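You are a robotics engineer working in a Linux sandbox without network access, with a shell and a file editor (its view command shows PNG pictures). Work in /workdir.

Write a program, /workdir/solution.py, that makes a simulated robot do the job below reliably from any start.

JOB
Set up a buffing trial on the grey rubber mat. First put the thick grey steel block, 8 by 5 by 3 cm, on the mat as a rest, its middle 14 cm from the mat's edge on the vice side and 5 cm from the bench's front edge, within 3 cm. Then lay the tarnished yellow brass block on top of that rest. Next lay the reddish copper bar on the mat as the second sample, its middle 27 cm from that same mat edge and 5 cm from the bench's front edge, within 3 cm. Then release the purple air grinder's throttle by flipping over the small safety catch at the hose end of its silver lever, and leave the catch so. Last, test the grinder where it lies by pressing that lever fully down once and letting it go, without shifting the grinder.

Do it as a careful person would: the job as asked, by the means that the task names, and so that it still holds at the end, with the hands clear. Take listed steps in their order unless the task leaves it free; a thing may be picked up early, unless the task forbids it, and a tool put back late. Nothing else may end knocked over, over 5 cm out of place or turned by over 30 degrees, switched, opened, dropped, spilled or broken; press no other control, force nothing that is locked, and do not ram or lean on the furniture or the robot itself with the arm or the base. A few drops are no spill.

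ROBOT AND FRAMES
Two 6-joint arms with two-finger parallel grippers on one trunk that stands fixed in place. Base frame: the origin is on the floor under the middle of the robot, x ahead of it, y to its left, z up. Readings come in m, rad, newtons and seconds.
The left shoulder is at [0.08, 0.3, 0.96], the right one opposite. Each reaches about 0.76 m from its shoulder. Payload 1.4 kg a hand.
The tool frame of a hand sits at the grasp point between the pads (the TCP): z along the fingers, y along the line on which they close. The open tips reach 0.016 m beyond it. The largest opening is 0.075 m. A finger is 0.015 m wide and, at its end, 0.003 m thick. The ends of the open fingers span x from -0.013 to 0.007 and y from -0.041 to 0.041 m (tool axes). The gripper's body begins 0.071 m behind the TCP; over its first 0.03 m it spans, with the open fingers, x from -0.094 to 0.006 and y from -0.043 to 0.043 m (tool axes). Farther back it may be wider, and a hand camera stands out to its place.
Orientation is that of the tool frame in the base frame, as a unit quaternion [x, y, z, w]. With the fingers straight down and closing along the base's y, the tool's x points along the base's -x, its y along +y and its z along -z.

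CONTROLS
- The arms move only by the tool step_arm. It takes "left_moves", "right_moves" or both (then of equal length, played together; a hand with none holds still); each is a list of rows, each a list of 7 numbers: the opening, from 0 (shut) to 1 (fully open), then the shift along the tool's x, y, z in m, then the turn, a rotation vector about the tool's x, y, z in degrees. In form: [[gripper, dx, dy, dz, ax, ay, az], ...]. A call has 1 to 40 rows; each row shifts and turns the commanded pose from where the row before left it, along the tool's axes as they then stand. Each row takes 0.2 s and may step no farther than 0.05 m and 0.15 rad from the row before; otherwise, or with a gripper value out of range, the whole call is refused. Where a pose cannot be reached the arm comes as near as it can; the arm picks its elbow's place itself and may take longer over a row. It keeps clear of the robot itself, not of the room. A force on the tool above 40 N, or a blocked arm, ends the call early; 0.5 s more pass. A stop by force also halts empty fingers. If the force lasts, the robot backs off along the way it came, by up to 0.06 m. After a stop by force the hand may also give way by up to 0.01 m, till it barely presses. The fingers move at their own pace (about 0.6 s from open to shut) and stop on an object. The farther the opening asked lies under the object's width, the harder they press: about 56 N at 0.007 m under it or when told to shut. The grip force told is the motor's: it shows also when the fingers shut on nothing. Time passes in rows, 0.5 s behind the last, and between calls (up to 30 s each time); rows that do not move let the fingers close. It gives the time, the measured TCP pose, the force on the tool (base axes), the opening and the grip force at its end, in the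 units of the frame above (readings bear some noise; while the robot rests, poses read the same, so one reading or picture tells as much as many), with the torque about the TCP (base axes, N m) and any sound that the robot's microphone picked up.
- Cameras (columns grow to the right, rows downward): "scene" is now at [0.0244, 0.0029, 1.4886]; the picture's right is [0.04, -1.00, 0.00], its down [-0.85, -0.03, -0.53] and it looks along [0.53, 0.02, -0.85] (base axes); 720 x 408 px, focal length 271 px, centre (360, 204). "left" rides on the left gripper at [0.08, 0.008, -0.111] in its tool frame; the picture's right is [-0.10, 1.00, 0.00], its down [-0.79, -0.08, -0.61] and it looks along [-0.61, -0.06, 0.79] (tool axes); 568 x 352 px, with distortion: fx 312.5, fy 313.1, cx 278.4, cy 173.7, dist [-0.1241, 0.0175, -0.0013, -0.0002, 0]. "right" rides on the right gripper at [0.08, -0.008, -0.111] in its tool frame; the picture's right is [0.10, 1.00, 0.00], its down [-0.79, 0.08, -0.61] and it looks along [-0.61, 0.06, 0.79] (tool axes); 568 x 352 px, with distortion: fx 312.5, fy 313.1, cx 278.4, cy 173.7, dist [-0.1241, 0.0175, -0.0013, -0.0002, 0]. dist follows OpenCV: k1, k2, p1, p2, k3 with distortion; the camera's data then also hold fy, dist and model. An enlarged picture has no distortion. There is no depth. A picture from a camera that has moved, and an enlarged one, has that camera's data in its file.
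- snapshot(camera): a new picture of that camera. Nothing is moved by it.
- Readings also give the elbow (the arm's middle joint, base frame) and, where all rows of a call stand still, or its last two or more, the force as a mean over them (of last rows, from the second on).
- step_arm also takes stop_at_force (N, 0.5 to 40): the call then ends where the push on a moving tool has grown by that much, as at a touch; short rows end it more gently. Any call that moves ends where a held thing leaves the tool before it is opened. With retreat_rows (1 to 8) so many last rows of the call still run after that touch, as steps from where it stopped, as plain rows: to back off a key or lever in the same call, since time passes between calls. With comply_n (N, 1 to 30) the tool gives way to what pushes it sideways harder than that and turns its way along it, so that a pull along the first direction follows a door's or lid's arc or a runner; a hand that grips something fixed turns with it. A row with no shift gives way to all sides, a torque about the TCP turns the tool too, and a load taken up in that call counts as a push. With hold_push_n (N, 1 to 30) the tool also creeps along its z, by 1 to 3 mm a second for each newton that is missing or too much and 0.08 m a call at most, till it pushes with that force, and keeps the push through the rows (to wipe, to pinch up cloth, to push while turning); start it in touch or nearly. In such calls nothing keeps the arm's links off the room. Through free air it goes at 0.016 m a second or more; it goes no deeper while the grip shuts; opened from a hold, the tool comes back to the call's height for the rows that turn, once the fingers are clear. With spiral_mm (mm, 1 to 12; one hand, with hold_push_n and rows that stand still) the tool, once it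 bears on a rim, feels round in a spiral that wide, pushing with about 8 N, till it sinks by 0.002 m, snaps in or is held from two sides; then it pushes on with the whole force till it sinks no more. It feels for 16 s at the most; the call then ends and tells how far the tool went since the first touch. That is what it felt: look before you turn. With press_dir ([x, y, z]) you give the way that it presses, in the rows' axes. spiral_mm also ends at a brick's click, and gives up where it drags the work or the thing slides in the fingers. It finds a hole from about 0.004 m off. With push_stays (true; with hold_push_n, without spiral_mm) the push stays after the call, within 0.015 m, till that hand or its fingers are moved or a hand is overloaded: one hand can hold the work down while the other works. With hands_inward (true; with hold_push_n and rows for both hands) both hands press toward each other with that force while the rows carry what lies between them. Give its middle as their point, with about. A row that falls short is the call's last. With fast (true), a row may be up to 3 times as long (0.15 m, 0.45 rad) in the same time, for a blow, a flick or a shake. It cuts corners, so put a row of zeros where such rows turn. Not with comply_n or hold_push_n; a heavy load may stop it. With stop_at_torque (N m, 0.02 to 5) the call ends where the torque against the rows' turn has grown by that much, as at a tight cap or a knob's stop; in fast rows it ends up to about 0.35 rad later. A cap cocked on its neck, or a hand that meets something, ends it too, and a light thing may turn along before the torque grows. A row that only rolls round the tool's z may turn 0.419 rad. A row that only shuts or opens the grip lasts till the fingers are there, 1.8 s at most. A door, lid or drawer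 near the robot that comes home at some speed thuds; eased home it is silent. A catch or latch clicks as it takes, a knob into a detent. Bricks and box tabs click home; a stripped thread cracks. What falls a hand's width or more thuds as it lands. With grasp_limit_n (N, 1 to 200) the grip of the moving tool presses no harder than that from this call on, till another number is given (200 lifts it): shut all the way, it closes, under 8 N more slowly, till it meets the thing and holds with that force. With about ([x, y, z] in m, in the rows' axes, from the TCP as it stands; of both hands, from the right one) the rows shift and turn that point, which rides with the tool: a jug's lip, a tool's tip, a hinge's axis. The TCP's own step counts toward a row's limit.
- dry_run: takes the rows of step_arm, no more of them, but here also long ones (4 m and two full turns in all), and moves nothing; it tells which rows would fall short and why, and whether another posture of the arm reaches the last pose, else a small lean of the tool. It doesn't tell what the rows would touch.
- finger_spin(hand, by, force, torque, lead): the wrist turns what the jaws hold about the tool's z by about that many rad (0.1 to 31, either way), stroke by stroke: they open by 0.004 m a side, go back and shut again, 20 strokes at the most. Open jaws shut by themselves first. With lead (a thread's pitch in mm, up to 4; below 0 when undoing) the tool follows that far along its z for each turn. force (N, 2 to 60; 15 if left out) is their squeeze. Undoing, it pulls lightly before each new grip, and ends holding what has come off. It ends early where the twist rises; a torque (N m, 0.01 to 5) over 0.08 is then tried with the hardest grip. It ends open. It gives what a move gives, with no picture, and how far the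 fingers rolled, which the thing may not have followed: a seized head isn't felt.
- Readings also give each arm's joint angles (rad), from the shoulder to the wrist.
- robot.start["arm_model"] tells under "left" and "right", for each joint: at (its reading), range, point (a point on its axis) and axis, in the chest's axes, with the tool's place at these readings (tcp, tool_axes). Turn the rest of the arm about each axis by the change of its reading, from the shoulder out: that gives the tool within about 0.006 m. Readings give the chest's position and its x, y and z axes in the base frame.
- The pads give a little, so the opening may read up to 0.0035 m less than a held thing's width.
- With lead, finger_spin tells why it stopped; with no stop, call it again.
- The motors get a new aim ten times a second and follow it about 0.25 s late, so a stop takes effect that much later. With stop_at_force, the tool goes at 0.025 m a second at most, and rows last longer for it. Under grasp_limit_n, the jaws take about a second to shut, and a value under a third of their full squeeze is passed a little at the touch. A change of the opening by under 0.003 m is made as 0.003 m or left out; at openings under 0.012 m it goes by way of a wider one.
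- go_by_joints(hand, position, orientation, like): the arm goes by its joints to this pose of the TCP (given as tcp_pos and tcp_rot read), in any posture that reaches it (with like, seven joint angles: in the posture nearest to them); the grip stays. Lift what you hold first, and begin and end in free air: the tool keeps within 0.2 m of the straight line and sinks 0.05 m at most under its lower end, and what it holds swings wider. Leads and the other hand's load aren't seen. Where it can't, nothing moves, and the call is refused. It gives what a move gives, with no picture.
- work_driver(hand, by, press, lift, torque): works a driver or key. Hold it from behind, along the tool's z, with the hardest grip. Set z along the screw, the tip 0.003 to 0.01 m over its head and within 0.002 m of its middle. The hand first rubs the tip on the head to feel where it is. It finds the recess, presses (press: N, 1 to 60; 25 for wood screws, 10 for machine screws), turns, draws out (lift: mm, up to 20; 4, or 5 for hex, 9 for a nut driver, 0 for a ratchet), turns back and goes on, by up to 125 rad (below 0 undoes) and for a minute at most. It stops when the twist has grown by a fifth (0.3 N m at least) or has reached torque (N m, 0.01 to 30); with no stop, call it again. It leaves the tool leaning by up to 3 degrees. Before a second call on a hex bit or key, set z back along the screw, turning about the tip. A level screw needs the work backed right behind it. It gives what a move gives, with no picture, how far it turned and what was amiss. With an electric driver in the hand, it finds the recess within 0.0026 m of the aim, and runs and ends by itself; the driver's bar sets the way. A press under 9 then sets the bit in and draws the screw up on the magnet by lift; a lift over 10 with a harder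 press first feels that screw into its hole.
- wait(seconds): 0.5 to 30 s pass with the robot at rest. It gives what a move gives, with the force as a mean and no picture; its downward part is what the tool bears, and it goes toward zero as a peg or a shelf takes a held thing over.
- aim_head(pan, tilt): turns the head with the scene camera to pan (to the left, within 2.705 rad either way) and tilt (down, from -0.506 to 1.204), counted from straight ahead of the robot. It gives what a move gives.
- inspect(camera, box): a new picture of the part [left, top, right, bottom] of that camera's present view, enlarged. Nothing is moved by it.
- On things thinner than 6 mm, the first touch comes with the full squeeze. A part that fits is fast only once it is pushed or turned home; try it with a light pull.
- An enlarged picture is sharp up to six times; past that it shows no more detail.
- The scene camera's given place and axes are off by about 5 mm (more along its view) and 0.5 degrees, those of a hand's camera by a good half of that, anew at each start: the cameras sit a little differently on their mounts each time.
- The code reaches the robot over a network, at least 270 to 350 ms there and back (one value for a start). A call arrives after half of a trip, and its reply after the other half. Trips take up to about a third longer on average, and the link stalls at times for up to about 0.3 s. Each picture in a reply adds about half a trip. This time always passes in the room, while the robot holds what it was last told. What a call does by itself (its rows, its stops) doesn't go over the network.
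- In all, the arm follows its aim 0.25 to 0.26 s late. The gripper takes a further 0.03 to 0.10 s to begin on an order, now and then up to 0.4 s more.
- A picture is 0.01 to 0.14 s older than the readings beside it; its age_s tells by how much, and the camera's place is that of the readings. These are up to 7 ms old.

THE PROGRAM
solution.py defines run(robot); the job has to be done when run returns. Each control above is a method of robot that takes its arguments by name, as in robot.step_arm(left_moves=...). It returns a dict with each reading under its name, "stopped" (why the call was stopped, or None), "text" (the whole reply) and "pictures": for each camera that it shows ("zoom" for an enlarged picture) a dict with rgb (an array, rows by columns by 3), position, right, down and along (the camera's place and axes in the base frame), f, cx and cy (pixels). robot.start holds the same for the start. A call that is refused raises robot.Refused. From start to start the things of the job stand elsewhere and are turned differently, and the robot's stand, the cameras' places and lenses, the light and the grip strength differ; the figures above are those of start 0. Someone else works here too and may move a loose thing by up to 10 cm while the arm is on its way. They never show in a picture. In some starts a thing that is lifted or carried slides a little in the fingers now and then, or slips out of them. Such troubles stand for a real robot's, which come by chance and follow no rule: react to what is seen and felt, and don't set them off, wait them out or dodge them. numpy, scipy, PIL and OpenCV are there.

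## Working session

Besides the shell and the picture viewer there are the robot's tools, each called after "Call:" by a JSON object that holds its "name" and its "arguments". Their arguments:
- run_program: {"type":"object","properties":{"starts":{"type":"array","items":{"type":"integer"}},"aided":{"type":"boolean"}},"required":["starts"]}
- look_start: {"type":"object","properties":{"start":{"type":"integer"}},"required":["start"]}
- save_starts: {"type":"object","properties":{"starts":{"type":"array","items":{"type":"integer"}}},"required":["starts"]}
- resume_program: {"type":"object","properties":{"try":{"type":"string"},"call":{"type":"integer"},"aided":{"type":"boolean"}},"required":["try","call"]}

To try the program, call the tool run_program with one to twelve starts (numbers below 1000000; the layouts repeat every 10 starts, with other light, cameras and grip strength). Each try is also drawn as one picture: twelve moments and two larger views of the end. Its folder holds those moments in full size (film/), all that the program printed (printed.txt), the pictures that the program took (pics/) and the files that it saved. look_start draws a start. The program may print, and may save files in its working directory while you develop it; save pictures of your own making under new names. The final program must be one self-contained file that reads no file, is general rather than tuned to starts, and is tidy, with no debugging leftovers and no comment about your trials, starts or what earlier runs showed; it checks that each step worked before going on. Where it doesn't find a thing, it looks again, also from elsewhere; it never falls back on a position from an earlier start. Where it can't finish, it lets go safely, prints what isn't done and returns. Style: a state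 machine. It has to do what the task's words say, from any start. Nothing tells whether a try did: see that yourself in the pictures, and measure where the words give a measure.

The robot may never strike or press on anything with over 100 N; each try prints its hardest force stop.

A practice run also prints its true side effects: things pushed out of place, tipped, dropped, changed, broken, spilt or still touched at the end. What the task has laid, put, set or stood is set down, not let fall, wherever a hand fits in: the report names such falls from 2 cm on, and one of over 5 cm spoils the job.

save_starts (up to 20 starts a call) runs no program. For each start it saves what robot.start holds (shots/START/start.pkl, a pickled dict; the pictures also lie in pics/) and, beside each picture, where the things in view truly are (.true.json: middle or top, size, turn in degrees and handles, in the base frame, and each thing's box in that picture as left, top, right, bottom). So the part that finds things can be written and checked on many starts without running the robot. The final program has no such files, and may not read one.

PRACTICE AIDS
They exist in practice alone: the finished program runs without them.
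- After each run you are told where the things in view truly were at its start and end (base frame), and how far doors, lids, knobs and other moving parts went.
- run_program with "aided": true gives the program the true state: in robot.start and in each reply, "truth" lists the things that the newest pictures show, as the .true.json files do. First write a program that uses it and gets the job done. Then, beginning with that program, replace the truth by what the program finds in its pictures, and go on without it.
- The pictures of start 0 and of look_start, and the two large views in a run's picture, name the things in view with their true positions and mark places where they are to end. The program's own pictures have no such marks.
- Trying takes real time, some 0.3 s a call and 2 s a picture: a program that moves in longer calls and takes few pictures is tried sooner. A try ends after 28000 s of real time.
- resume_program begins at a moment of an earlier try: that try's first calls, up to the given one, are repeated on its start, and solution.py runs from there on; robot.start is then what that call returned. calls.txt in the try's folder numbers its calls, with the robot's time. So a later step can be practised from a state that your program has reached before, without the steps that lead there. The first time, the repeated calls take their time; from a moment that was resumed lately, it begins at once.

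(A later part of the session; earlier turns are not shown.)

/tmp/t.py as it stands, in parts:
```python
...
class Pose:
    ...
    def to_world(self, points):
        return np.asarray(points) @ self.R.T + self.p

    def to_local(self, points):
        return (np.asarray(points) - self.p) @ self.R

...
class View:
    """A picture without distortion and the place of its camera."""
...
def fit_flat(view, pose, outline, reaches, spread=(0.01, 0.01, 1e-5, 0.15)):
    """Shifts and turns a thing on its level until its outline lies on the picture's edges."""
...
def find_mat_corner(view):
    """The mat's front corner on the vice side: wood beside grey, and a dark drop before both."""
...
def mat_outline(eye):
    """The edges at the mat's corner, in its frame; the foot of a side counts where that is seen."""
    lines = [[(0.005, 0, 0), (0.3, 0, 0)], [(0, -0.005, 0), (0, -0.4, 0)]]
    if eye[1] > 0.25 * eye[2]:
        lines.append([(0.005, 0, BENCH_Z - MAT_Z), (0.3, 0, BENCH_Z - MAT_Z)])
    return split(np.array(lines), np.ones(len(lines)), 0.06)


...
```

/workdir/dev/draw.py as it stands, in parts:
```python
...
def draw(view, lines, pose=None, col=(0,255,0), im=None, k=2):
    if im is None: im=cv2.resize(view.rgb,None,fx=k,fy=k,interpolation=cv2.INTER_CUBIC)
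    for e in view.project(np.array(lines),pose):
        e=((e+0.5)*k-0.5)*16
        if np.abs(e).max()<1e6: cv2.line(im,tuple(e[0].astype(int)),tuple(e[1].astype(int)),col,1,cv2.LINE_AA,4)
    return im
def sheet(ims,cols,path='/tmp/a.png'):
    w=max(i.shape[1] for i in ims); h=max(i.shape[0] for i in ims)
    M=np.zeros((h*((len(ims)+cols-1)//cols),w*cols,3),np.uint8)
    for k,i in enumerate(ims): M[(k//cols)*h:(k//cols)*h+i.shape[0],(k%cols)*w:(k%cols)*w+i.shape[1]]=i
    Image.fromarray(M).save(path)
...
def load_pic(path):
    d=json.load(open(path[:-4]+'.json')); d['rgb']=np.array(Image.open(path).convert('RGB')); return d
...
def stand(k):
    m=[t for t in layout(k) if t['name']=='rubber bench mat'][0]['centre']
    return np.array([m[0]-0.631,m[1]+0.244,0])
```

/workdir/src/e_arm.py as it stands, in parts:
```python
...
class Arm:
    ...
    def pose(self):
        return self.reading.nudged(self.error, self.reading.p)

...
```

```bash
cd /workdir; cat src/c_find.py; cat /tmp/t.py | tail -120
```

```text
# ---------------------------------------------------------------- finding things

# Colours as (red over green, green over blue) in log steps from the mat's grey, and their spread.
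COLOURS = {"steel": ((0.035, 0.02), (0.04, 0.05)), "brass": ((0.25, 0.66), (0.10, 0.20)),
           "copper": ((0.42, 0.34), (0.16, 0.11)), "purple": ((0.36, -0.24), (0.17, 0.12)),
           "blue": ((-0.28, -0.52), (0.13, 0.18))}
USUAL_GREY = np.array([-0.05, -0.04])

# The grinder's frame: on its axis amid the purple sleeve, x toward the disc, z up.
SLEEVE_RADIUS, SLEEVE_LENGTH = 0.0205, 0.086
AXIS_Z = MAT_Z + 0.021


def likeness(tones, name, grey):
    mean, spread = COLOURS[name]
    return np.exp(-0.5 * (((tones[..., 1:] - grey - mean) / spread) ** 2).sum(axis=-1))


def flat_pose(x, y, z, yaw):
    return Pose(np.array([x, y, z], float), yawed(yaw))


def level_grid(frame, xs, ys):
    return frame.to_world(np.stack(np.meshgrid(xs, ys, [0.0], indexing="ij"), axis=-1)[:, :, 0])


def span_box(frame, xs, ys, zs):
    """The box between these bounds of a frame."""
    bounds = np.array([xs, ys, zs], float)
    return Box(frame.moved(frame.R @ bounds.mean(axis=1)), bounds[:, 1] - bounds[:, 0])


def split(lines, weights, longest=0.05):
    """Cuts lines into pieces no longer than this."""
    parts, shares = [], []
    for (a, b), weight in zip(lines, weights):
        points = np.linspace(a, b, 2 + int(np.linalg.norm(b - a) / longest))
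        parts += list(zip(points, points[1:]))
        shares += [weight] * (len(points) - 1)
    return np.array(parts).reshape(-1, 2, 3), np.array(shares)


def fit_flat(view, pose, outline, reaches, spread=(0.01, 0.01, 1e-5, 0.15)):
    """Shifts and turns a thing on its level until its outline lies on the picture's edges."""
    for stage in (reaches[:1], reaches[1:]):
        def moved(state):
            return pose.nudged(np.r_[state[:3], 0, 0, state[3]], pose.p)
        seen_from = pose.inverse() @ view.pose
        lines, weights = outline(seen_from.p)
        pose = moved(fit_edges(view, lines, weights, lambda state: moved(state).inverse() @ view.pose,
                               np.array(spread), np.zeros(4), stage))
    lines, weights = outline(pose.to_local(view.pose.p))
    return (pose, *edge_support(view, pose.to_world(lines), weights))


def find_mat_corner(view):
    """The mat's front corner on the vice side: wood beside grey, and a dark drop before both."""
    step, best = 0.004, (0.0, None)
    xs, ys = np.arange(0.2, 1.1, step), np.arange(-0.8, 0.8, step)
    for yaw in np.radians(np.arange(-30, 31, 1.5)):
        grid = level_grid(flat_pose(0, 0, MAT_Z, yaw), xs, ys)
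        pixels = view.project(grid)
        tones, shown = sample(view.tones, pixels), view.shows(pixels)
        warmth, light = tones[..., 1] + tones[..., 2], tones[..., 0]
        side = np.clip((np.roll(warmth, -1, 1) - np.roll(warmth, 1, 1)) / 0.25, -1, 1) * shown
        front = np.clip((np.roll(light, -1, 0) - np.roll(light, 2, 0)) / 0.6, -1, 1) * shown
        score = np.minimum(np.roll(ndimage.uniform_filter1d(side, 70, axis=0), -35, 0),
                           np.roll(ndimage.uniform_filter1d(front, 120, axis=1), 20, 1))
        score += 0.5 * np.roll(ndimage.uniform_filter1d(front, 120, axis=1), 20, 1)
        score += 0.5 * np.roll(ndimage.uniform_filter1d(side, 70, axis=0), -35, 0)
        if score.max() > best[0]:
            best = score.max(), Pose(grid[np.unravel_index(score.argmax(), score.shape)], yawed(yaw))
    return best[1] if best[0] > 0.8 else None


def mat_outline(eye):
    """The edges at the mat's corner, in its frame; the foot of a side counts where that is seen."""
    lines = [[(0.005, 0, 0), (0.3, 0, 0)], [(0, -0.005, 0), (0, -0.4, 0)]]
    if eye[1] > 0.25 * eye[2]:
        lines.append([(0.005, 0, BENCH_Z - MAT_Z), (0.3, 0, BENCH_Z - MAT_Z)])
    return split(np.array(lines), np.ones(len(lines)), 0.06)


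def find_bench_frame(view, mat):
    """On the bench's front edge in line with the mat's side: x into the bench, y toward the vice."""
    bench = mat.moved((BENCH_Z - MAT_Z) * UP)
    ys, offsets = np.arange(0.005, 0.2, 0.002), np.arange(-0.04, 0.015, 0.0005)
    best = (0.0, None)
    for yaw in np.radians(np.arange(-4, 4.1, 0.25)):
        frame = Pose(bench.p, yawed(bench.yaw + yaw))
        light = sample(view.tones, view.project(level_grid(frame, offsets, ys)))[..., 0]
        rise = np.clip(light[6:] - light[:-6], -0.5, 0.5).mean(axis=1)
        if rise.max() > best[0]:
            best = rise.max(), frame.moved(frame.R[:, 0] * offsets[3 + rise.argmax()])
    return best[1] if best[0] > 0.1 else None


def resting_sizes(name):
    """A piece's sizes as it may rest: flat first, then on its side, then on its end."""
    a, b, c = SIZES[name]
    return [np.array(size) for size in ((a, b, c), (a, c, b), (b, c, a))]


def top_candidates(view, name, size, level, centre, radius, grey, count=5):
    """The poses at which a top face of this size and colour shows best."""
    step = 0.0015
    ticks = np.arange(-radius - 0.05, radius + 0.05, step)
    cells = np.rint(size[:2] / step).astype(int)
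    found = []
    for yaw in np.radians(np.arange(0, 90, 6)):
        frame = flat_pose(*centre[:2], level + size[2], yaw)
        grid = level_grid(frame, ticks, ticks)
        pixels = view.project(grid)
        tones = cv2.GaussianBlur(sample(view.tones, pixels), (0, 0), 0.8)
        colour = (likeness(tones, name, grey) * view.shows(pixels)).astype(np.float32)
        slopes = [np.gradient(tones * np.float32([1, 2.5, 2]), axis=axis) for axis in (0, 1)]
        for quarter, shape in enumerate((cells, cells[::-1])):
            sides = []
            for axis in (0, 1):
                window = np.ones(2, int)
                window[axis] = shape[1 - axis] // 3
                firm = firmness(cv2.blur(slopes[axis], tuple(window.tolist())) * 0.7)
                window[axis] = 2 * shape[1 - axis] // 3
                firm = ndimage.maximum_filter1d(cv2.blur(firm, tuple(window.tolist())), 3, axis=axis)
                sides += [np.roll(firm, sign * (shape[axis] // 2), axis) for sign in (-1, 1)]
            inner = cv2.blur(colour, tuple((shape[::-1] - 3).tolist()))
            score = (np.mean(sides, axis=0) + np.sort(sides, axis=0)[1]) * (0.15 + inner)
            score *= np.hypot(ticks[:, None], ticks) < radius
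            for _ in range(2):
                i, j = np.unravel_index(score.argmax(), score.shape)
                place = grid[i, j] - UP * size[2] / 2
                found.append((score[i, j], Pose(place, yawed(yaw + quarter * np.pi / 2))))
                score[max(i - 12, 0):i + 12, max(j - 12, 0):j + 12] = 0
    chosen = []
    for _, pose in sorted(found, key=lambda entry: -entry[0]):
        if all(np.linalg.norm(pose.p - other.p) > 0.008 or abs(wrap(pose.yaw - other.yaw, np.pi)) > 0.25
               for other in chosen):
            chosen.append(pose)
    return chosen[:count]


def colour_support(view, name, box, grey):
    """How much of the box's outline the piece's colour fills, and how much it spills around it."""
    hull = cv2.convexHull(view.project(box.corners()).astype(np.float32))[:, 0]
    rim = np.concatenate([np.linspace(a, b, 6, endpoint=False) for a, b in zip(hull, np.roll(hull, 1, 0))])
    middle = view.project(box.pose.p)
    shares = []
    for scales in ((0.25, 0.5, 0.7, 0.85), (1.2, 1.35)):
        pixels = middle + np.array(scales)[:, None, None] * (rim - middle)
        shown = view.shows(pixels)
        shares.append((likeness(sample(view.tones, pixels), name, grey) * shown).sum() / max(shown.sum(), 1))
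    return shares


def fit_piece(view, name, box, grey, reaches=(5, 3, 2), **options):
    """The box drawn onto the picture's edges, and how well it then fits (0 to 1)."""
    shape = Box(flat_pose(0, 0, 0, 0), box.size)
    pose, firm, seen = fit_flat(view, box.pose, shape.edges, reaches, **options)
    box = Box(pose, box.size)
    inside, around = colour_support(view, name, box, grey)
    spill = 0.0 if name == "steel" else around
    return box, firm * min(1.0, seen / 0.6) * min(1.0, 0.4 + 1.5 * inside) * (1 - 0.6 * spill)


def grinder_outline(eye):
    """The sleeve's two flanks and its end rings as seen from eye, in the grinder's frame."""
    facing = np.arctan2(eye[2], eye[1])
    limb = np.arccos(SLEEVE_RADIUS / np.hypot(eye[1], eye[2]))

    def point(x, angle):
        return x, SLEEVE_RADIUS * np.cos(angle), SLEEVE_RADIUS * np.sin(angle)
    half = SLEEVE_LENGTH / 2
    lines = [[point(-0.9 * half, facing + side * limb), point(0.9 * half, facing + side * limb)] for side in (-1, 1)]
    weights = [1.0, 1.0]
    arcs = facing + np.linspace(-0.8, 0.8, 5) * limb
    for x in (-half, half):
        lines += [[point(x, a), point(x, b)] for a, b in zip(arcs, arcs[1:])]
        weights += [1.0] * 4
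    return np.array(lines), np.array(weights)


def find_sleeve(view, bench, grey):
    """The purple sleeve's rough pose; x points to the end without the red hose."""
    xs, ys = np.arange(0.0, 0.45, 0.001), np.arange(-0.6, 0.3, 0.001)
    grid = level_grid(bench.moved((AXIS_Z - BENCH_Z) * UP), xs, ys)
    pixels = view.project(grid)
    tones = sample(view.tones, pixels)
    purple = (tones[..., 1] - grey[0] > 0.1) & (tones[..., 2] - grey[1] < -0.07) & view.shows(pixels)
    labels, count = ndimage.label(ndimage.binary_opening(ndimage.binary_closing(purple, iterations=4), iterations=4))
    if not count:
        return None
    points = grid[labels == 1 + np.argmax(np.bincount(labels.ravel())[1:])]
    if not 1500 < len(points) < 8000:
        return None
    axis = np.linalg.svd(points - points.mean(axis=0), full_matrices=False)[2][0]
    reds = []
    for sign in (1, -1):
        frame = Pose(points.mean(axis=0), yawed(np.arctan2(sign * axis[1], sign * axis[0])))
        behind = level_grid(frame, np.arange(-0.26, -0.15, 0.002), np.arange(-0.05, 0.05, 0.002))
        tones = sample(view.tones, view.project(behind))
        reds.append((((tones[..., 1] - grey[0] > 0.5) & (tones[..., 2] - grey[1] < 0.25)).mean(), sign, frame))
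    return max(reds)[2]


def vice_boxes(vice):
    """The vice, in a frame on the bench under the middle of its base plate's front edge."""
    return [span_box(vice, *bounds) for bounds in (
        ((0.0, 0.185), (-0.104, 0.104), (-0.01, 0.005)),
        ((0.0, 0.125), (-0.09, 0.09), (0.0, 0.021)),
        ((0.035, 0.07), (-0.083, 0.083), (0.0, 0.032)),
        ((0.0, 0.173), (-0.047, 0.047), (0.0, 0.116)),
        ((-0.066, 0.03), (-0.067, 0.067), (0.07, 0.154)),
        ((0.03, 0.075), (-0.06, 0.06), (0.07, 0.14)),
        ((-0.045, 0.005), (-0.025, 0.025), (0.1, 0.163)),
        ((-0.115, -0.04), (-0.066, 0.066), (-0.02, 0.135)),
        ((-0.15, -0.1), (-0.03, 0.09), (-0.05, 0.075)))]


def vice_outline(_):
    lines = [[(0.005, -0.104, 0.005), (0.18, -0.104, 0.005)], [(0.184, -0.1, 0.005), (0.184, -0.06, 0.005)],
             [(0.08, -0.0455, 0.114), (0.168, -0.0455, 0.114)], [(0.08, 0.0455, 0.114), (0.168, 0.0455, 0.114)],
             [(0.171, -0.04, 0.114), (0.171, 0.04, 0.114)], [(-0.062, -0.06, 0.143), (-0.062, 0.06, 0.143)]]
    return np.array(lines), np.ones(len(lines))


def find_vice(view, bench, grey):
    """Slides the vice's outline along the bench's front edge to where its blue and its edges show."""
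    lines, weights = vice_outline(None)
    paint = np.array([(x, y, z) for x, z in ((-0.085, 0.115), (-0.1, 0.09)) for y in np.linspace(-0.045, 0.045, 7)]
                     + [(x, -0.047, z) for x in (0.09, 0.12, 0.15) for z in (0.05, 0.07, 0.09)])
    best = (0.0, None)
    for x, y in itertools.product(np.arange(-0.012, 0.013, 0.003), np.arange(0.15, 0.7, 0.002)):
        vice = bench.moved(bench.R @ (x, y, 0))
        blue = likeness(sample(view.tones, view.project(vice.to_world(paint))), "blue", grey).mean()
        if blue > 0.15:
            firm, seen = edge_support(view, vice.to_world(lines), weights)
            best = max(best, (firm * seen * (0.5 + blue), vice), key=lambda entry: entry[0])
    return best[1] if best[0] > 0.3 else None

    grid = level_grid(bench.moved((AXIS_Z - BENCH_Z) * UP), xs, ys)
    pixels = view.project(grid)
    tones = sample(view.tones, pixels)
    purple = (tones[..., 1] - grey[0] > 0.1) & (tones[..., 2] - grey[1] < -0.07) & view.shows(pixels)
    labels, count = ndimage.label(ndimage.binary_opening(ndimage.binary_closing(purple, iterations=4), iterations=4))
    if not count:
        return None
    points = grid[labels == 1 + np.argmax(np.bincount(labels.ravel())[1:])]
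    if not 1500 < len(points) < 8000:
        return None
    axis = np.linalg.svd(points - points.mean(axis=0), full_matrices=False)[2][0]
    reds = []
    for sign in (1, -1):
        frame = Pose(points.mean(axis=0), yawed(np.arctan2(sign * axis[1], sign * axis[0])))
        behind = level_grid(frame, np.arange(-0.26, -0.15, 0.002), np.arange(-0.05, 0.05, 0.002))
        tones = sample(view.tones, view.project(behind))
        reds.append((((tones[..., 1] - grey[0] > 0.5) & (tones[..., 2] - grey[1] < 0.25)).mean(), sign, frame))
    return max(reds)[2]


def vice_boxes(vice):
    """The vice, in a frame on the bench under the middle of its base plate's front edge."""
    return [span_box(vice, *bounds) for bounds in (
        ((0.0, 0.185), (-0.104, 0.104), (-0.01, 0.005)),
        ((0.0, 0.125), (-0.09, 0.09), (0.0, 0.021)),
        ((0.035, 0.07), (-0.083, 0.083), (0.0, 0.032)),
        ((0.0, 0.173), (-0.047, 0.047), (0.0, 0.116)),
        ((-0.066, 0.03), (-0.067, 0.067), (0.07, 0.154)),
        ((0.03, 0.075), (-0.06, 0.06), (0.07, 0.14)),
        ((-0.045, 0.005), (-0.025, 0.025), (0.1, 0.163)),
        ((-0.115, -0.04), (-0.066, 0.066), (-0.02, 0.135)),
        ((-0.15, -0.1), (-0.03, 0.09), (-0.05, 0.075)))]


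def vice_outline(_):
    lines = [[(0.005, -0.104, 0.005), (0.18, -0.104, 0.005)], [(0.184, -0.1, 0.005), (0.184, -0.06, 0.005)],
             [(0.08, -0.0455, 0.114), (0.168, -0.0455, 0.114)], [(0.08, 0.0455, 0.114), (0.168, 0.0455, 0.114)],
             [(0.171, -0.04, 0.114), (0.171, 0.04, 0.114)], [(-0.062, -0.06, 0.143), (-0.062, 0.06, 0.143)]]
    return np.array(lines), np.ones(len(lines))


def find_vice(view, bench, grey):
    """Slides the vice's outline along the bench's front edge to where its blue and its edges show."""
    lines, weights = vice_outline(None)
    paint = np.array([(x, y, z) for x, z in ((-0.085, 0.115), (-0.1, 0.09)) for y in np.linspace(-0.045, 0.045, 7)]
                     + [(x, -0.047, z) for x in (0.09, 0.12, 0.15) for z in (0.05, 0.07, 0.09)])
    best = (0.0, None)
    for x, y in itertools.product(np.arange(-0.012, 0.013, 0.003), np.arange(0.15, 0.7, 0.002)):
        vice = bench.moved(bench.R @ (x, y, 0))
        blue = likeness(sample(view.tones, view.project(vice.to_world(paint))), "blue", grey).mean()
        if blue > 0.15:
            firm, seen = edge_support(view, vice.to_world(lines), weights)
            best = max(best, (firm * seen * (0.5 + blue), vice), key=lambda entry: entry[0])
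    return best[1] if best[0] > 0.3 else None

import pickle, json, time, sys
from PIL import Image
np.set_printoptions(precision=4, suppress=True, linewidth=200)
def draw(view, lines, pose=None, col=(0,255,0), im=None, k=2):
    if im is None: im=cv2.resize(view.rgb,None,fx=k,fy=k,interpolation=cv2.INTER_CUBIC)
    for e in view.project(np.array(lines),pose):
        e=((e+0.5)*k-0.5)*16
        if np.abs(e).max()<1e6: cv2.line(im,tuple(e[0].astype(int)),tuple(e[1].astype(int)),col,1,cv2.LINE_AA,4)
    return im
def sheet(ims,cols,path='/tmp/a.png'):
    w=max(i.shape[1] for i in ims); h=max(i.shape[0] for i in ims)
    M=np.zeros((h*((len(ims)+cols-1)//cols),w*cols,3),np.uint8)
    for k,i in enumerate(ims): M[(k//cols)*h:(k//cols)*h+i.shape[0],(k%cols)*w:(k%cols)*w+i.shape[1]]=i
    Image.fromarray(M).save(path)
NAMES={'steel':'rough steel block','brass':'tarnished brass block','copper':'tarnished copper bar'}
def true_box(truth,name):
    t=[t for t in truth if t['name']==NAMES[name]]
    if not t: return None
    t=t[0]
    return Box(Pose(np.array(t['centre']),yawed(np.radians(t['yaw']))),np.array(t['size']))
import glob, os
def load_pic(path):
    d=json.load(open(path[:-4]+'.json')); d['rgb']=np.array(Image.open(path).convert('RGB')); return d
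def layout(k):
    T={}
    for kk in (k%10,k%10+10):
        for c in ['scene','left','right']:
            for t in json.load(open(f'/workdir/shots/{kk}/pics/000_{c}.true.json'))['things']:
                if 'centre' in t: T.setdefault(t['name'],t)
    return list(T.values())
def stand(k):
    m=[t for t in layout(k) if t['name']=='rubber bench mat'][0]['centre']
    return np.array([m[0]-0.631,m[1]+0.244,0])
np.set_printoptions(precision=1)
d=dict(pickle.load(open('runs/005_start5/log.pkl','rb')))
ims=[]
for k in list(range(20,30)):
    v=View(load_pic(sorted(glob.glob(f'runs/006_start{k}/pics/*_scene.png'))[-1])); o=stand(k)
    t=time.time(); mat=find_mat_corner(v)
    mat,firm,seen=fit_flat(v,mat,mat_outline,(3,2,2)); bench=find_bench_frame(v,mat)
    grey=np.median(sample(v.tones,v.project(level_grid(mat,np.arange(.02,.25,.01),np.arange(-.3,-.02,.01)))).reshape(-1,3),0)[1:]
    e=mat.p-o-[0.4047,0.116,0.888]
    print(k,'mat',e*1000,round(np.degrees(mat.yaw),1),round(firm,2),'bench',(bench.p-mat.p)*1000,round(np.degrees(bench.yaw),1),end=' ')
    g=find_sleeve(v,bench,grey); vi=find_vice(v,bench,grey)
    print('g',(g.p-o-e)*1000,round(np.degrees(g.yaw),1),'vice',None if vi is None else (vi.p-o-e)*1000,round(time.time()-t,1))
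v=View(d['wide']['pictures']['zoom']); 
mat=find_mat_corner(View(d['scene']['pictures']['scene'])); mat,firm,seen=fit_flat(v,mat,mat_outline,(6,3,2)); bench=find_bench_frame(v,mat)
grey=np.median(sample(v.tones,v.project(level_grid(mat,np.arange(.02,.25,.01),np.arange(-.3,-.02,.01)))).reshape(-1,3),0)[1:]
e=mat.p-stand(5)-[0.4047,0.116,0.888]; print(e*1000,np.degrees(mat.yaw),np.degrees(bench.yaw),(bench.p-mat.p)*1000)
for n in NAMES:
    tb=true_box(layout(5),n)
    for size in resting_sizes(n)[:2]:
        t=time.time(); C=top_candidates(v,n,size,BENCH_Z,bench.to_world([0.12,0.05,0]),0.25,grey)
        r=[fit_piece(v,n,Box(c,size),grey) for c in C]
        print(n,size*1000,[(round(float(q),2),((b.pose.p-e-tb.pose.p)*1000).round(0)[:2].tolist(),round(np.degrees(wrap(b.pose.yaw-tb.pose.yaw,np.pi)))) for b,q in r],round(time.time()-t,1))
g=find_sleeve(v,bench,grey); v=View(d['grinder']['pictures']['zoom'])
g,firm,seen=fit_flat(v,g,grinder_outline,(8,3,2)); print((g.p-e)*1000,np.degrees(g.yaw),firm)
for nm,P in dict(cpiv=[0.643,-0.134,0.936],cmid=[0.643,-0.137,0.948],lpiv=[0.641,-0.146,0.933],lmid=[0.651,-0.099,0.942],disc=[0.685,0.057,0.909],coupler=[0.63,-0.197,0.908]).items(): print(nm,g.to_local(np.array(P)+e*[1,1,0])*1000)
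res=0.0001
X,Z=np.meshgrid(np.arange(0.06,-0.09,-res),np.arange(0.06,-0.005,-res))
im=sample(v.rgb,v.project(g.to_world(np.stack([X,X*0+0.006,Z],-1)))).copy()
for x in np.arange(0.06,-0.09,-0.01): cv2.line(im,(int(round((0.06-x)/res)),0),(int(round((0.06-x)/res)),700),(255,255,0) if abs(x)<1e-6 else (0,160,0),1)
for z in np.arange(0.06,-0.005,-0.01): cv2.line(im,(0,int(round((0.06-z)/res))),(1500,int(round((0.06-z)/res))),(255,255,0) if abs(z)<1e-6 else (0,160,0),1)
L,w=grinder_outline(g.to_local(v.pose.p))
sheet([im,draw(v,g.to_world(L))[20:400]],1)
```

```bash
cd /workdir; cat src/d_body.py src/e_arm.py; cat dev/dbg.py dev/draw.py dev/show.py
```

```text
# ---------------------------------------------------------------- the robot's body

FULL_OPENING = 0.075
TIP = np.array([0.005, 0.0, 0.013])  # the fingers' lowest corner, in the tool frame
# Slices through a finger: z, the x of its slanted edge, its thickness.
FINGER = np.array([[0.013, -0.004, 0.003], [0.002, -0.012, 0.005], [-0.012, -0.024, 0.007],
                   [-0.024, -0.037, 0.012], [-0.036, -0.052, 0.017], [-0.046, -0.070, 0.021],
                   [-0.054, -0.094, 0.024], [-0.071, -0.094, 0.024]])


def aimed(heading, tilt, lean=0.0):
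    """Tool axes for fingers that point down, tilted forward along the heading, leaning sideways."""
    heading, tilt, lean = np.broadcast_arrays(heading, tilt, lean)
    angles = np.stack([heading, lean, np.pi - tilt], axis=-1)
    return Rotation.from_euler("ZXY", angles.reshape(-1, 3)).as_matrix().reshape(heading.shape + (3, 3))


def hand_balls(opening):
    """Balls (x, y, z, radius) that cover the hand, in the tool frame."""
    balls = []
    for z, far, thick in FINGER:
        for x in np.linspace(0.006, far, 2 + int((0.006 - far) / 0.016)):
            for side in (-1, 1):
                balls += [(x, side * (opening / 2 + out), z, 0.0) for out in (0.0, thick)]
    for x, y in itertools.product(np.linspace(-0.094, 0.006, 6), np.linspace(-0.044, 0.044, 5)):
        balls += [(x, y, -0.072, 0.0), (x, y, -0.1, 0.0)]
    balls += [(-0.044, 0, z, 0.032) for z in (-0.12, -0.145)]
    balls += [(x, 0, -0.167, 0.04) for x in (-0.044, -0.09)]
    balls += [(x, 0, -0.128, 0.007) for x in (0.0, 0.02, 0.04, 0.06)]
    balls.append((0.083, 0, -0.128, 0.014))
    return np.array(balls)


def box_balls(box):
    """Points on a box's edges and faces, in the form of hand_balls."""
    steps = [np.linspace(-s / 2, s / 2, 2 + int(s / 0.018)) for s in box.size]
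    points = box.pose.to_world(list(itertools.product(*steps)))
    return np.column_stack([points, np.zeros(len(points))])


class Linkage:
    """Closed-form postures of one arm."""

    def __init__(self, model, chest):
        points, axes = np.array(model["point"]) + chest, np.array(model["axis"])
        self.limits = np.array(model["range"])[[1, 3, 4, 5, 6]]
        self.base = np.array([*points[0, :2], points[1, 2]])
        self.offset = np.linalg.norm(points[1] - self.base)
        self.upper, self.fore = np.linalg.norm(np.diff(points[2:5], axis=0), axis=1)
        along = np.linalg.lstsq(np.column_stack([axes[5], -axes[6]]), points[6] - points[5], rcond=None)[0]
        wrist = points[5] + along[0] * axes[5]
        self.link = np.linalg.norm(wrist - points[4])
        self.wrist = np.array(model["tool_axes"]) @ (wrist - model["tcp"] - chest)
        bend = np.arccos(unit(points[3] - points[2]) @ unit(points[4] - points[3]))
        self.crook = model["at"][3] - bend

    def solve(self, p, R):
        """For stacks of tool poses: the spare reach (m, below 0 out of reach), and forearm balls."""
        wrist = p + R @ self.wrist
        out = unit((wrist - self.base) * (1, 1, 0))
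        across = np.cross(UP, out)
        fingers = R[..., 2]
        aside = (fingers * across).sum(axis=-1)
        flat = unit(fingers - aside[..., None] * across)
        joint = wrist - self.link * flat
        radial = ((joint - self.base) * out).sum(axis=-1) - self.offset
        rise = joint[..., 2] - self.base[2]
        span = np.hypot(radial, rise)
        cosine = (span ** 2 - self.upper ** 2 - self.fore ** 2) / (2 * self.upper * self.fore)
        bend = np.arccos(np.clip(cosine, -1, 1))
        shoulder = np.arctan2(radial, rise) - np.arctan2(self.fore * np.sin(bend),
                                                         self.upper + self.fore * np.cos(bend))
        pitch = np.arctan2((flat * out).sum(axis=-1), flat[..., 2]) % (2 * np.pi)
        level = np.cross(across, flat)
        roll = np.arctan2((R[..., 1] * level).sum(axis=-1), (R[..., 0] * level).sum(axis=-1))
        angles = np.stack([shoulder, bend + self.crook, pitch - shoulder - bend - self.crook,
                           np.pi / 2 + np.arcsin(aside), roll], axis=-1)
        room = np.minimum(angles - self.limits[:, 0], self.limits[:, 1] - angles).min(axis=-1)
        spare = np.minimum.reduce([self.upper + self.fore - span, 0.15 * room, radial - 0.16])
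        elbow = self.base + (self.offset + self.upper * np.sin(shoulder))[..., None] * out \
            + (self.upper * np.cos(shoulder))[..., None] * UP
        return spare, np.stack([joint + share * (elbow - joint) for share in (0, 0.2, 0.4, 0.6)], axis=-2)


def clearance(boxes, p, R, balls, forearm=None, doubt=0.0):
    """For stacks of tool poses, the least gap between the balls and the boxes. A doubt about the
    tool's orientation (rad) takes off more of it the farther a ball is from the fingertips."""
    points = p[:, None] + balls[:, :3] @ R.transpose(0, 2, 1)
    radii = balls[:, 3] + doubt * np.linalg.norm(balls[:, :3], axis=1)
    if forearm is not None:
        points = np.concatenate([points, forearm], axis=1)
        radii = np.r_[radii, [0.045] * forearm.shape[1]]
    gap = np.full(len(p), 0.06)
    for box in boxes:
        near = np.flatnonzero(box.distance(p) < 0.4)
        if len(near):
            gap[near] = np.minimum(gap[near], (box.distance(points[near]) - radii).min(axis=1))
    return gap


def between(a, b, step=0.012, swing=0.07):
    """Evenly spaced poses from a (left out) to b, as stacks of places and axes."""
    spin = turn_vector(b.R @ a.R.T)
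    count = int(np.ceil(max(np.linalg.norm(b.p - a.p) / step, np.linalg.norm(spin) / swing, 1)))
    shares = np.arange(1, count + 1)[:, None] / count
    return a.p + shares * (b.p - a.p), turn(shares * spin) @ a.R


def cheapest_route(nodes, costs, passable):
    """The cheapest way from nodes[0] to nodes[1]; legs are only tested once they are wanted."""
    costs, tested = costs.copy(), set()
    for _ in range(600):
        total, before = dijkstra(costs, indices=0, return_predecessors=True)
        if not np.isfinite(total[1]):
            return None
        order = [1]
        while order[0] != 0:
            order.insert(0, before[order[0]])
        for leg in zip(order, order[1:]):
            if leg not in tested and not passable(nodes[leg[0]], nodes[leg[1]]):
                costs[leg] = costs[leg[::-1]] = np.inf
                break
            tested.add(leg)
        else:
            return [nodes[k] for k in order[1:]]
    return None


# ---------------------------------------------------------------- moving an arm

class Setback(Exception):
    """A step did not go as planned; the state machine looks again and retries."""


class Arm:
    """One arm. Its methods take true poses; `error` is how far these lie from the readings."""

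    def __init__(self, robot, side):
        self.robot, self.side = robot, side
        self.linkage = Linkage(robot.start["arm_model"][side], np.array(robot.start["chest position"]))
        self.error = np.zeros(6)
        self.mount = np.zeros(3)
        self.matched = False
        self.take(robot.start)
        self.command = self.reading
        self.opening = self.width

    def take(self, reply):
        def of(key):
            return np.array(reply[f"{self.side}_{key}"], float)
        self.reading = Pose(of("tcp_pos"), Rotation.from_quat(of("tcp_rot")).as_matrix())
        self.width, self.force = float(of("width")), of("ft_force")
        self.reply = reply

    @property
    def pose(self):
        return self.reading.nudged(self.error, self.reading.p)

    def as_read(self, p, R):
        return p - self.error[:3], turn(-self.error[3:]) @ R

    def solve(self, p, R):
        return self.linkage.solve(*self.as_read(p, R))

    def play(self, commands, **options):
        """Sends commanded poses as rows. True if they were all carried out."""
        rows, last = [], self.command
        for command in commands:
            step = last.inverse() @ command
            rows.append([self.opening / FULL_OPENING, *step.p.tolist(), *np.degrees(turn_vector(step.R)).tolist()])
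            last = command
        for first in range(0, len(rows), 40):
            reply = self.robot.step_arm(**{f"{self.side}_moves": rows[first:first + 40]}, **options)
            self.take(reply)
            self.command = commands[min(first + 40, len(rows)) - 1]
            DEBUG(self, reply)
            if reply["stopped"] or np.linalg.norm(self.command.p - self.reading.p) > 0.04:
                self.command = self.reading
                return False
        return True

    def follow(self, route, step=0.025, **options):
        """Moves through true poses, easing in and out of each leg."""
        commands, last = [], self.command
        for pose in route:
            goal = Pose(*self.as_read(pose.p, pose.R))
            spin = turn_vector(goal.R @ last.R.T)
            size = max(np.linalg.norm(goal.p - last.p) / step, np.linalg.norm(spin) / min(0.12, 5 * step))
            paces = np.ones(max(1, int(np.ceil(size + 0.8 * (size > 1)))))
            paces[[0, -1]] = 0.6 if len(paces) > 2 else 1
            for share in np.cumsum(paces) / paces.sum():
                commands.append(Pose(last.p + share * (goal.p - last.p), turn(share * spin) @ last.R))
            last = goal
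        return self.play(commands, **options)

    def settle(self, goal, within=0.0015, tries=3):
        """Works off what the soft joints leave between the hand and the goal."""
        for _ in range(tries):
            miss, twist = goal.p - self.pose.p, turn_vector(goal.R @ self.pose.R.T)
            if np.linalg.norm(miss) < within and np.linalg.norm(twist) < 0.02:
                return
            step = np.r_[np.clip(0.8 * miss, -0.012, 0.012), np.clip(0.8 * twist, -0.05, 0.05)]
            if not self.play([self.command.nudged(step, self.command.p)]):
                raise Setback(f"the {self.side} hand met something")

    def shift(self, by, step=0.008, **options):
        """Moves the command straight on from where it stands."""
        count = max(1, int(np.ceil(np.linalg.norm(by) / step)))
        return self.play([self.command.moved(by * k / count) for k in range(1, count + 1)], **options)

    def set_opening(self, opening, **options):
        self.opening = float(np.clip(opening, 0, FULL_OPENING))
        return self.play([self.command], **options)

    def parked(self, swing=1.0):
        """A pose drawn back from the bench and swung outward, out of the head camera's way."""
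        heading = swing * np.radians(55) * np.sign(self.linkage.base[1])
        place = self.linkage.base + yawed(heading) @ (0.21, 0, 0.10)
        return Pose(place, aimed(heading, np.radians(20)))

    def withdraw(self):
        """The first move, before anything is known: straight back from the bench, up, then aside."""
        here, ahead = self.pose, self.parked(0.0)
        if here.p[2] < ahead.p[2] - 0.04:
            self.set_opening(0.03)
            back = Pose(np.array([ahead.p[0], *here.p[1:]]), here.R)
            route = [back, Pose(np.array([*back.p[:2], ahead.p[2]]), ahead.R)]
        else:
            route = []
        if not self.follow(route + [self.parked(0.5), self.parked()][not route:]):
            raise Setback(f"the {self.side} arm could not draw back")


import pickle as _pk
np.set_printoptions(precision=4, suppress=True, linewidth=200)
LOG=[]
def keep(tag, r):
    LOG.append((tag, r)); return r
def DEBUG(arm, r):
    import sys
    fr=sys._getframe(2); names=[]
    while fr and len(names)<3: names.append(fr.f_code.co_name); fr=fr.f_back
    txt=[l for l in r['text'].split('\n') if not l.startswith(('left_','right_','clock','chest','head','left joints','right joints','pictures'))]
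    print(f"  t{r['clock']:6.1f} {arm.side[0]} {'<'.join(names)} p", arm.pose.p, 'lag', ((arm.reading.p-arm.command.p)*1000).round(1), np.degrees(turn_vector(arm.reading.R@arm.command.R.T)).round(1), 'F', arm.force, 'w', arm.width, r[arm.side+'_finger_force'], r['stopped'] or '', *txt)
def dump():
    _pk.dump(LOG, open('log.pkl','wb'))
import pickle, json, time, sys
from PIL import Image
np.set_printoptions(precision=4, suppress=True, linewidth=200)
def draw(view, lines, pose=None, col=(0,255,0), im=None, k=2):
    if im is None: im=cv2.resize(view.rgb,None,fx=k,fy=k,interpolation=cv2.INTER_CUBIC)
    for e in view.project(np.array(lines),pose):
        e=((e+0.5)*k-0.5)*16
        if np.abs(e).max()<1e6: cv2.line(im,tuple(e[0].astype(int)),tuple(e[1].astype(int)),col,1,cv2.LINE_AA,4)
    return im
def sheet(ims,cols,path='/tmp/a.png'):
    w=max(i.shape[1] for i in ims); h=max(i.shape[0] for i in ims)
    M=np.zeros((h*((len(ims)+cols-1)//cols),w*cols,3),np.uint8)
    for k,i in enumerate(ims): M[(k//cols)*h:(k//cols)*h+i.shape[0],(k%cols)*w:(k%cols)*w+i.shape[1]]=i
    Image.fromarray(M).save(path)
NAMES={'steel':'rough steel block','brass':'tarnished brass block','copper':'tarnished copper bar'}
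def true_box(truth,name):
    t=[t for t in truth if t['name']==NAMES[name]]
    if not t: return None
    t=t[0]
    return Box(Pose(np.array(t['centre']),yawed(np.radians(t['yaw']))),np.array(t['size']))
import glob, os
def load_pic(path):
    d=json.load(open(path[:-4]+'.json')); d['rgb']=np.array(Image.open(path).convert('RGB')); return d
def layout(k):
    T={}
    for kk in (k%10,k%10+10):
        for c in ['scene','left','right']:
            for t in json.load(open(f'/workdir/shots/{kk}/pics/000_{c}.true.json'))['things']:
                if 'centre' in t: T.setdefault(t['name'],t)
    return list(T.values())
def stand(k):
    m=[t for t in layout(k) if t['name']=='rubber bench mat'][0]['centre']
    return np.array([m[0]-0.631,m[1]+0.244,0])
import sys,pickle
from PIL import Image
import numpy as np
d=dict(pickle.load(open(sys.argv[1]+'/log.pkl','rb'))); cols=int(sys.argv[2])
ims=[]
for k in sys.argv[3:]:
    flip=k.endswith('~'); k=k.rstrip('~')
    a=list(d[k]['pictures'].values())[0]['rgb']
    ims.append(Image.fromarray(a[::-1,::-1] if flip else a))
w=max(i.width for i in ims); h=max(i.height for i in ims)
M=Image.new('RGB',(w*cols,h*((len(ims)+cols-1)//cols)))
for k,i in enumerate(ims): M.paste(i,((k%cols)*w,(k//cols)*h))
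M.save('/tmp/a.png')
```

View /workdir/start0/pics/000_scene.png

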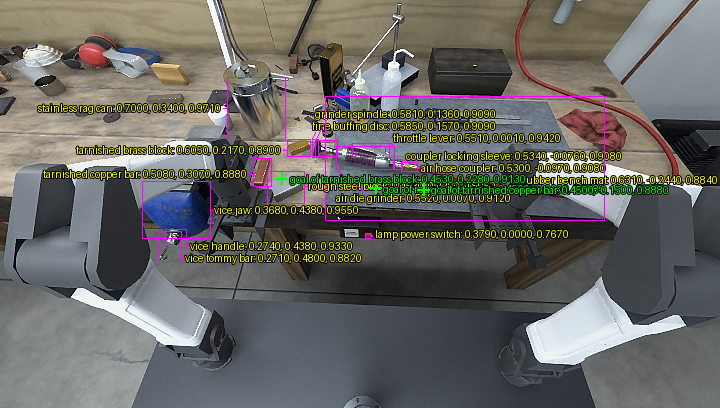

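```bash
cd /workdir; ls runs/006_start28/pics runs/006_start28; tail -30 solution.py; python dev/show.py runs/005_start5 2 scene wide grinder blocks
```

```text
runs/006_start28:
calls.txt
film
film.png
pics
printed.txt
solution.py

runs/006_start28/pics:
000_left.json
000_left.png
000_right.json
000_right.png
000_scene.json
000_scene.png
008_scene.json
008_scene.png
            raise Setback(f"the {self.side} arm could not draw back")


import pickle as _pk
np.set_printoptions(precision=4, suppress=True, linewidth=200)
LOG=[]
def keep(tag, r):
    LOG.append((tag, r)); return r
def DEBUG(arm, r):
    import sys
    fr=sys._getframe(2); names=[]
    while fr and len(names)<3: names.append(fr.f_code.co_name); fr=fr.f_back
    txt=[l for l in r['text'].split('\n') if not l.startswith(('left_','right_','clock','chest','head','left joints','right joints','pictures'))]
    print(f"  t{r['clock']:6.1f} {arm.side[0]} {'<'.join(names)} p", arm.pose.p, 'lag', ((arm.reading.p-arm.command.p)*1000).round(1), np.degrees(turn_vector(arm.reading.R@arm.command.R.T)).round(1), 'F', arm.force, 'w', arm.width, r[arm.side+'_finger_force'], r['stopped'] or '', *txt)
def dump():
    _pk.dump(LOG, open('log.pkl','wb'))
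def run(robot):
    keep('start',robot.start)
    L,R=Arm(robot,'left'),Arm(robot,'right')
    L.withdraw(); R.withdraw()
    robot.aim_head(pan=0.0,tilt=0.85)
    r=keep('scene',robot.snapshot(camera='scene')); v=View(r['pictures']['scene'])
    m=[t for t in r['truth'] if t['name']=='rubber bench mat' and 'centre' in t][0]['centre']
    c=np.array([m[0]-0.231,m[1]+0.359,0.88])
    def zoom(pts,tag):
        px=v.project(pts); lo,hi=px.min(0),px.max(0); mid=(lo+hi)/2; half=max((hi-lo)[0]/2,(hi-lo)[1]/2*720/408,60)*np.array([1,408/720])
        return keep(tag,robot.inspect(camera='scene',box=[int(x) for x in (*(mid-half),*(mid+half))]))
    zoom(c+np.array([[-0.03,-0.36,0],[-0.03,0.38,0],[0.3,0,0]]),'over')
    zoom(c+np.array([[0.15,-0.2,0.03],[0.15,0.05,0.03]]),'grinder')
    dump()
```

View /tmp/a.png

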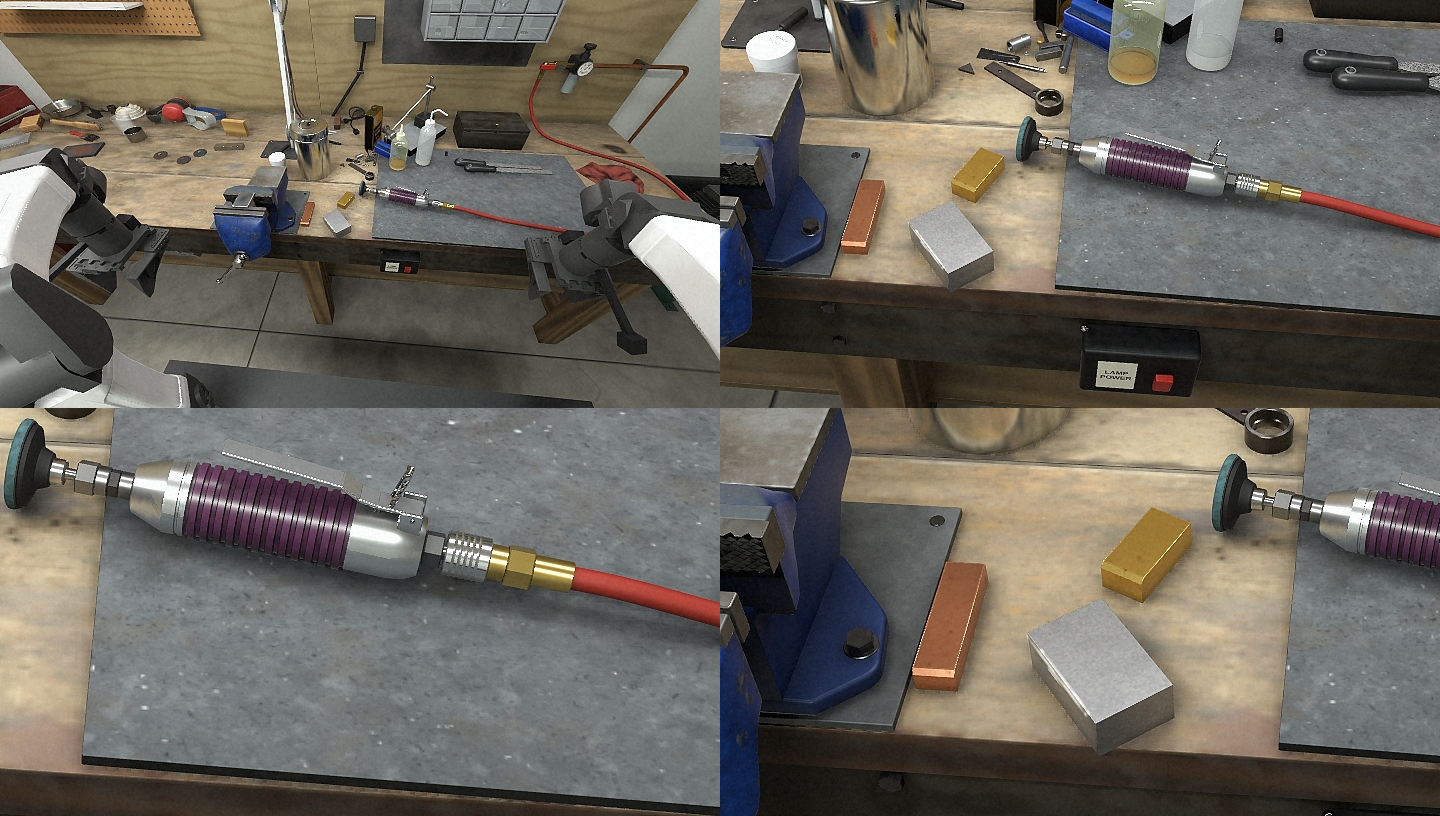

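```bash
cd /workdir; cat > /tmp/x.py <<'EOF'
np.set_printoptions(precision=1)
ims=[]
for k in (28,29):
    v=View(load_pic(sorted(glob.glob(f'runs/006_start{k}/pics/*_scene.png'))[-1])); o=stand(k)
    mat=find_mat_corner(v); print(k,(mat.p-o)*1000,np.degrees(mat.yaw))
    mat,firm,seen=fit_flat(v,mat,mat_outline,(3,2,2)); print((mat.p-o)*1000,np.degrees(mat.yaw),firm)
    ims.append(draw(v,mat.to_world(mat_outline(mat.to_local(v.pose.p))[0]),k=1))
sheet(ims,2)
EOF
cat > dev/py.sh <<'EOF'
#!/bin/bash
# usage: py.sh script.py [args]
cd /workdir; s=$1; shift
cat src/*.py dev/draw.py $s > /tmp/_run_$$.py; python /tmp/_run_$$.py "$@"
EOF
chmod +x dev/py.sh; dev/py.sh /tmp/x.py
```

```text
28 [ 550.8 -741.3  888. ] 6.000000000000001
[ 549.1 -734.2  888. ] 6.052958219351566 0.6839955862645465
29 [390. 110. 888.] 0.0
[390.  110.5 888. ] -0.1780348779822278 0.9721263144692847
```

View /tmp/a.png

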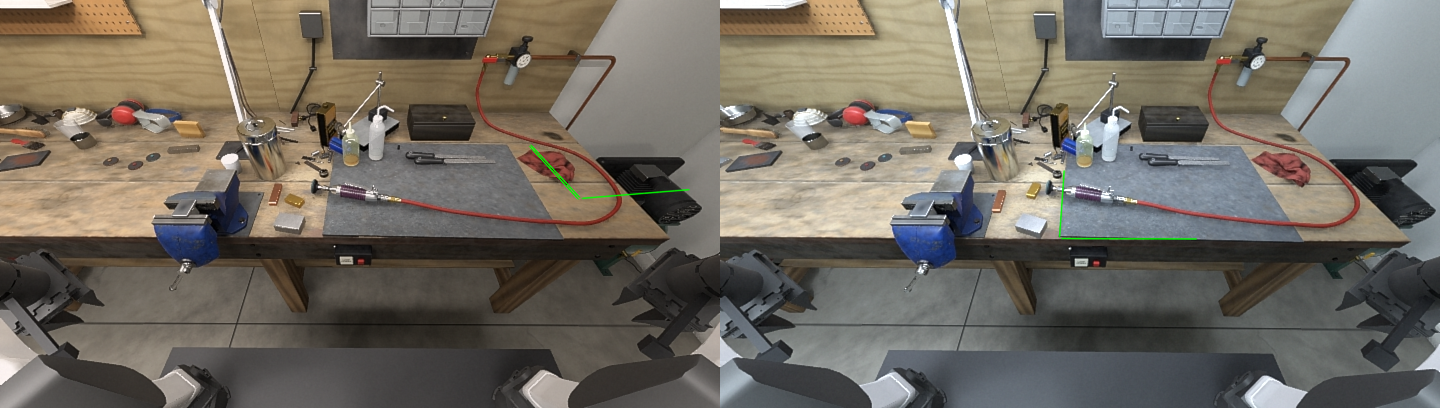

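```bash
cd /workdir; python - <<'EOF'
s=open('src/c_find.py').read()
old=s[s.index("        side = np.clip((np.roll(warmth"):s.index("        if score.max() > best[0]:")]
new='''        side = np.clip(np.gradient(warmth, axis=1) / 0.125, -1, 1) * shown
        front = np.clip(ndimage.correlate1d(light, [-1, 0, 0, 1, 0], axis=0) / 0.6, -1, 1) * shown
        side = ndimage.uniform_filter1d(side, 70, axis=0, mode="constant", origin=-35)
        front = ndimage.uniform_filter1d(front, 120, axis=1, mode="constant", origin=20)
        score = np.minimum(side, front) + (side + front) / 2
'''
open('src/c_find.py','w').write(s.replace(old,new))
t=open('/tmp/t.py').read()
open('/tmp/x.py','w').write(t[t.index("np.set_printoptions(precision=1)"):])
EOF
dev/py.sh /tmp/x.py
```

```text
20 mat [0.8 2.5 0. ] -1.5 0.98 bench [-6.   0.1 -8. ] -0.5 g [555.7  28.4 909. ] 68.9 vice [407.8 438.  880. ] 1.6
21 mat [8.5 6.8 0. ] -0.2 0.98 bench [-6.5 -0.  -8. ] 0.0 g [558.9  30.8 909. ] 67.3 vice [398. 444. 880.] 1.4
22 mat [-9.7 -9.2  0. ] -1.5 0.98 bench [-5.5  0.  -8. ] -0.2 g [551.   29.4 909. ] 69.5 vice [397.4 428.  880. ] 0.9
23 mat [8.8 6.7 0. ] -1.5 0.98 bench [-5. -0. -8.] 0.0 g [556.6  26.2 909. ] 69.0 vice [405.5 434.  880. ] 0.8
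24 mat [ 3.5 -0.5  0. ] -1.2 0.98 bench [-6. -0. -8.] 0.1 g [556.3  28.2 909. ] 67.9 vice [407.3 440.  880. ] 0.8
25 mat [ 5.  -0.8  0. ] -1.3 0.98 bench [-6.  0. -8.] -0.0 g [556.8  25.7 909. ] 71.9 vice [402. 434. 880.] 0.9
26 mat [ 3.5 -4.7  0. ] -2.2 0.98 bench [-6.   0.1 -8. ] -1.0 g [555.3  24.6 909. ] 68.6 vice [407. 432. 880.] 0.9
27 mat [-0.6 10.   0. ] -1.1 0.97 bench [-5.5 -0.1 -8. ] 0.7 g [556.5  30.1 909. ] 68.1 vice [401.5 434.  880. ] 1.0
28 mat [-2.2 -4.2  0. ] -1.4 0.97 bench [-7. -0. -8.] 0.1 g [555.   30.1 909. ] 66.4 vice [403.2 430.  880. ] 0.9
29 mat [-14.7  -5.5   0. ] -0.2 0.97 bench [ 3.5  0.  -8. ] 0.1 g [563.3  30.4 909. ] 66.7 vice [413.8 436.  880. ] 0.8
[ 1.7  4.5 -0. ] -0.15239264151348542 0.5976073584865146 [-6.5 -0.1 -8. ]
steel [80. 50. 30.] [(0.91, [-2.0, 2.0], 2), (0.61, [-4.0, 4.0], -8), (0.63, [-17.0, -11.0], 1), (0.58, [89.0, 146.0], 54), (0.55, [86.0, -273.0], 46)] 1.1
steel [80. 30. 50.] [(0.48, [-25.0, 5.0], 0), (0.63, [-13.0, -10.0], 1), (0.6, [78.0, 131.0], 54), (0.58, [85.0, -272.0], 36), (0.8, [-114.0, -192.0], 53)] 1.2
brass [60. 30. 20.] [(0.97, [-1.0, 3.0], 1), (0.96, [-1.0, 2.0], -5), (0.97, [-1.0, 2.0], 5), (0.71, [-15.0, 9.0], 1), (0.62, [-16.0, 8.0], 15)] 1.1
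brass [60. 20. 30.] [(0.79, [-10.0, 5.0], 1), (0.85, [-10.0, 3.0], -6), (0.51, [-28.0, -5.0], -17), (0.3, [-36.0, -15.0], 1), (0.47, [-37.0, 13.0], 41)] 1.1
copper [90. 25. 16.] [(0.95, [-3.0, 3.0], 1), (0.63, [-3.0, 1.0], 15), (0.68, [-28.0, 2.0], 2), (0.69, [-4.0, -1.0], -14), (0.67, [-38.0, 2.0], -2)] 1.2
copper [90. 16. 25.] [(0.74, [-6.0, 1.0], -5), (0.46, [-23.0, -1.0], 17), (0.54, [-14.0, -5.0], -17), (0.42, [-38.0, -2.0], -1), (0.57, [-4.0, -0.0], 16)] 1.1
[659.1 -73.3 909. ] 78.42981470236401 0.9845532403403937
cpiv [-62.7   3.5  27. ]
cmid [-65.7   2.9  39. ]
lpiv [-74.9   3.1  24. ]
lmid [-26.8   2.7  33. ]
disc [132.8   0.7  -0. ]
coupler [-127.1    3.6   -1. ]
```

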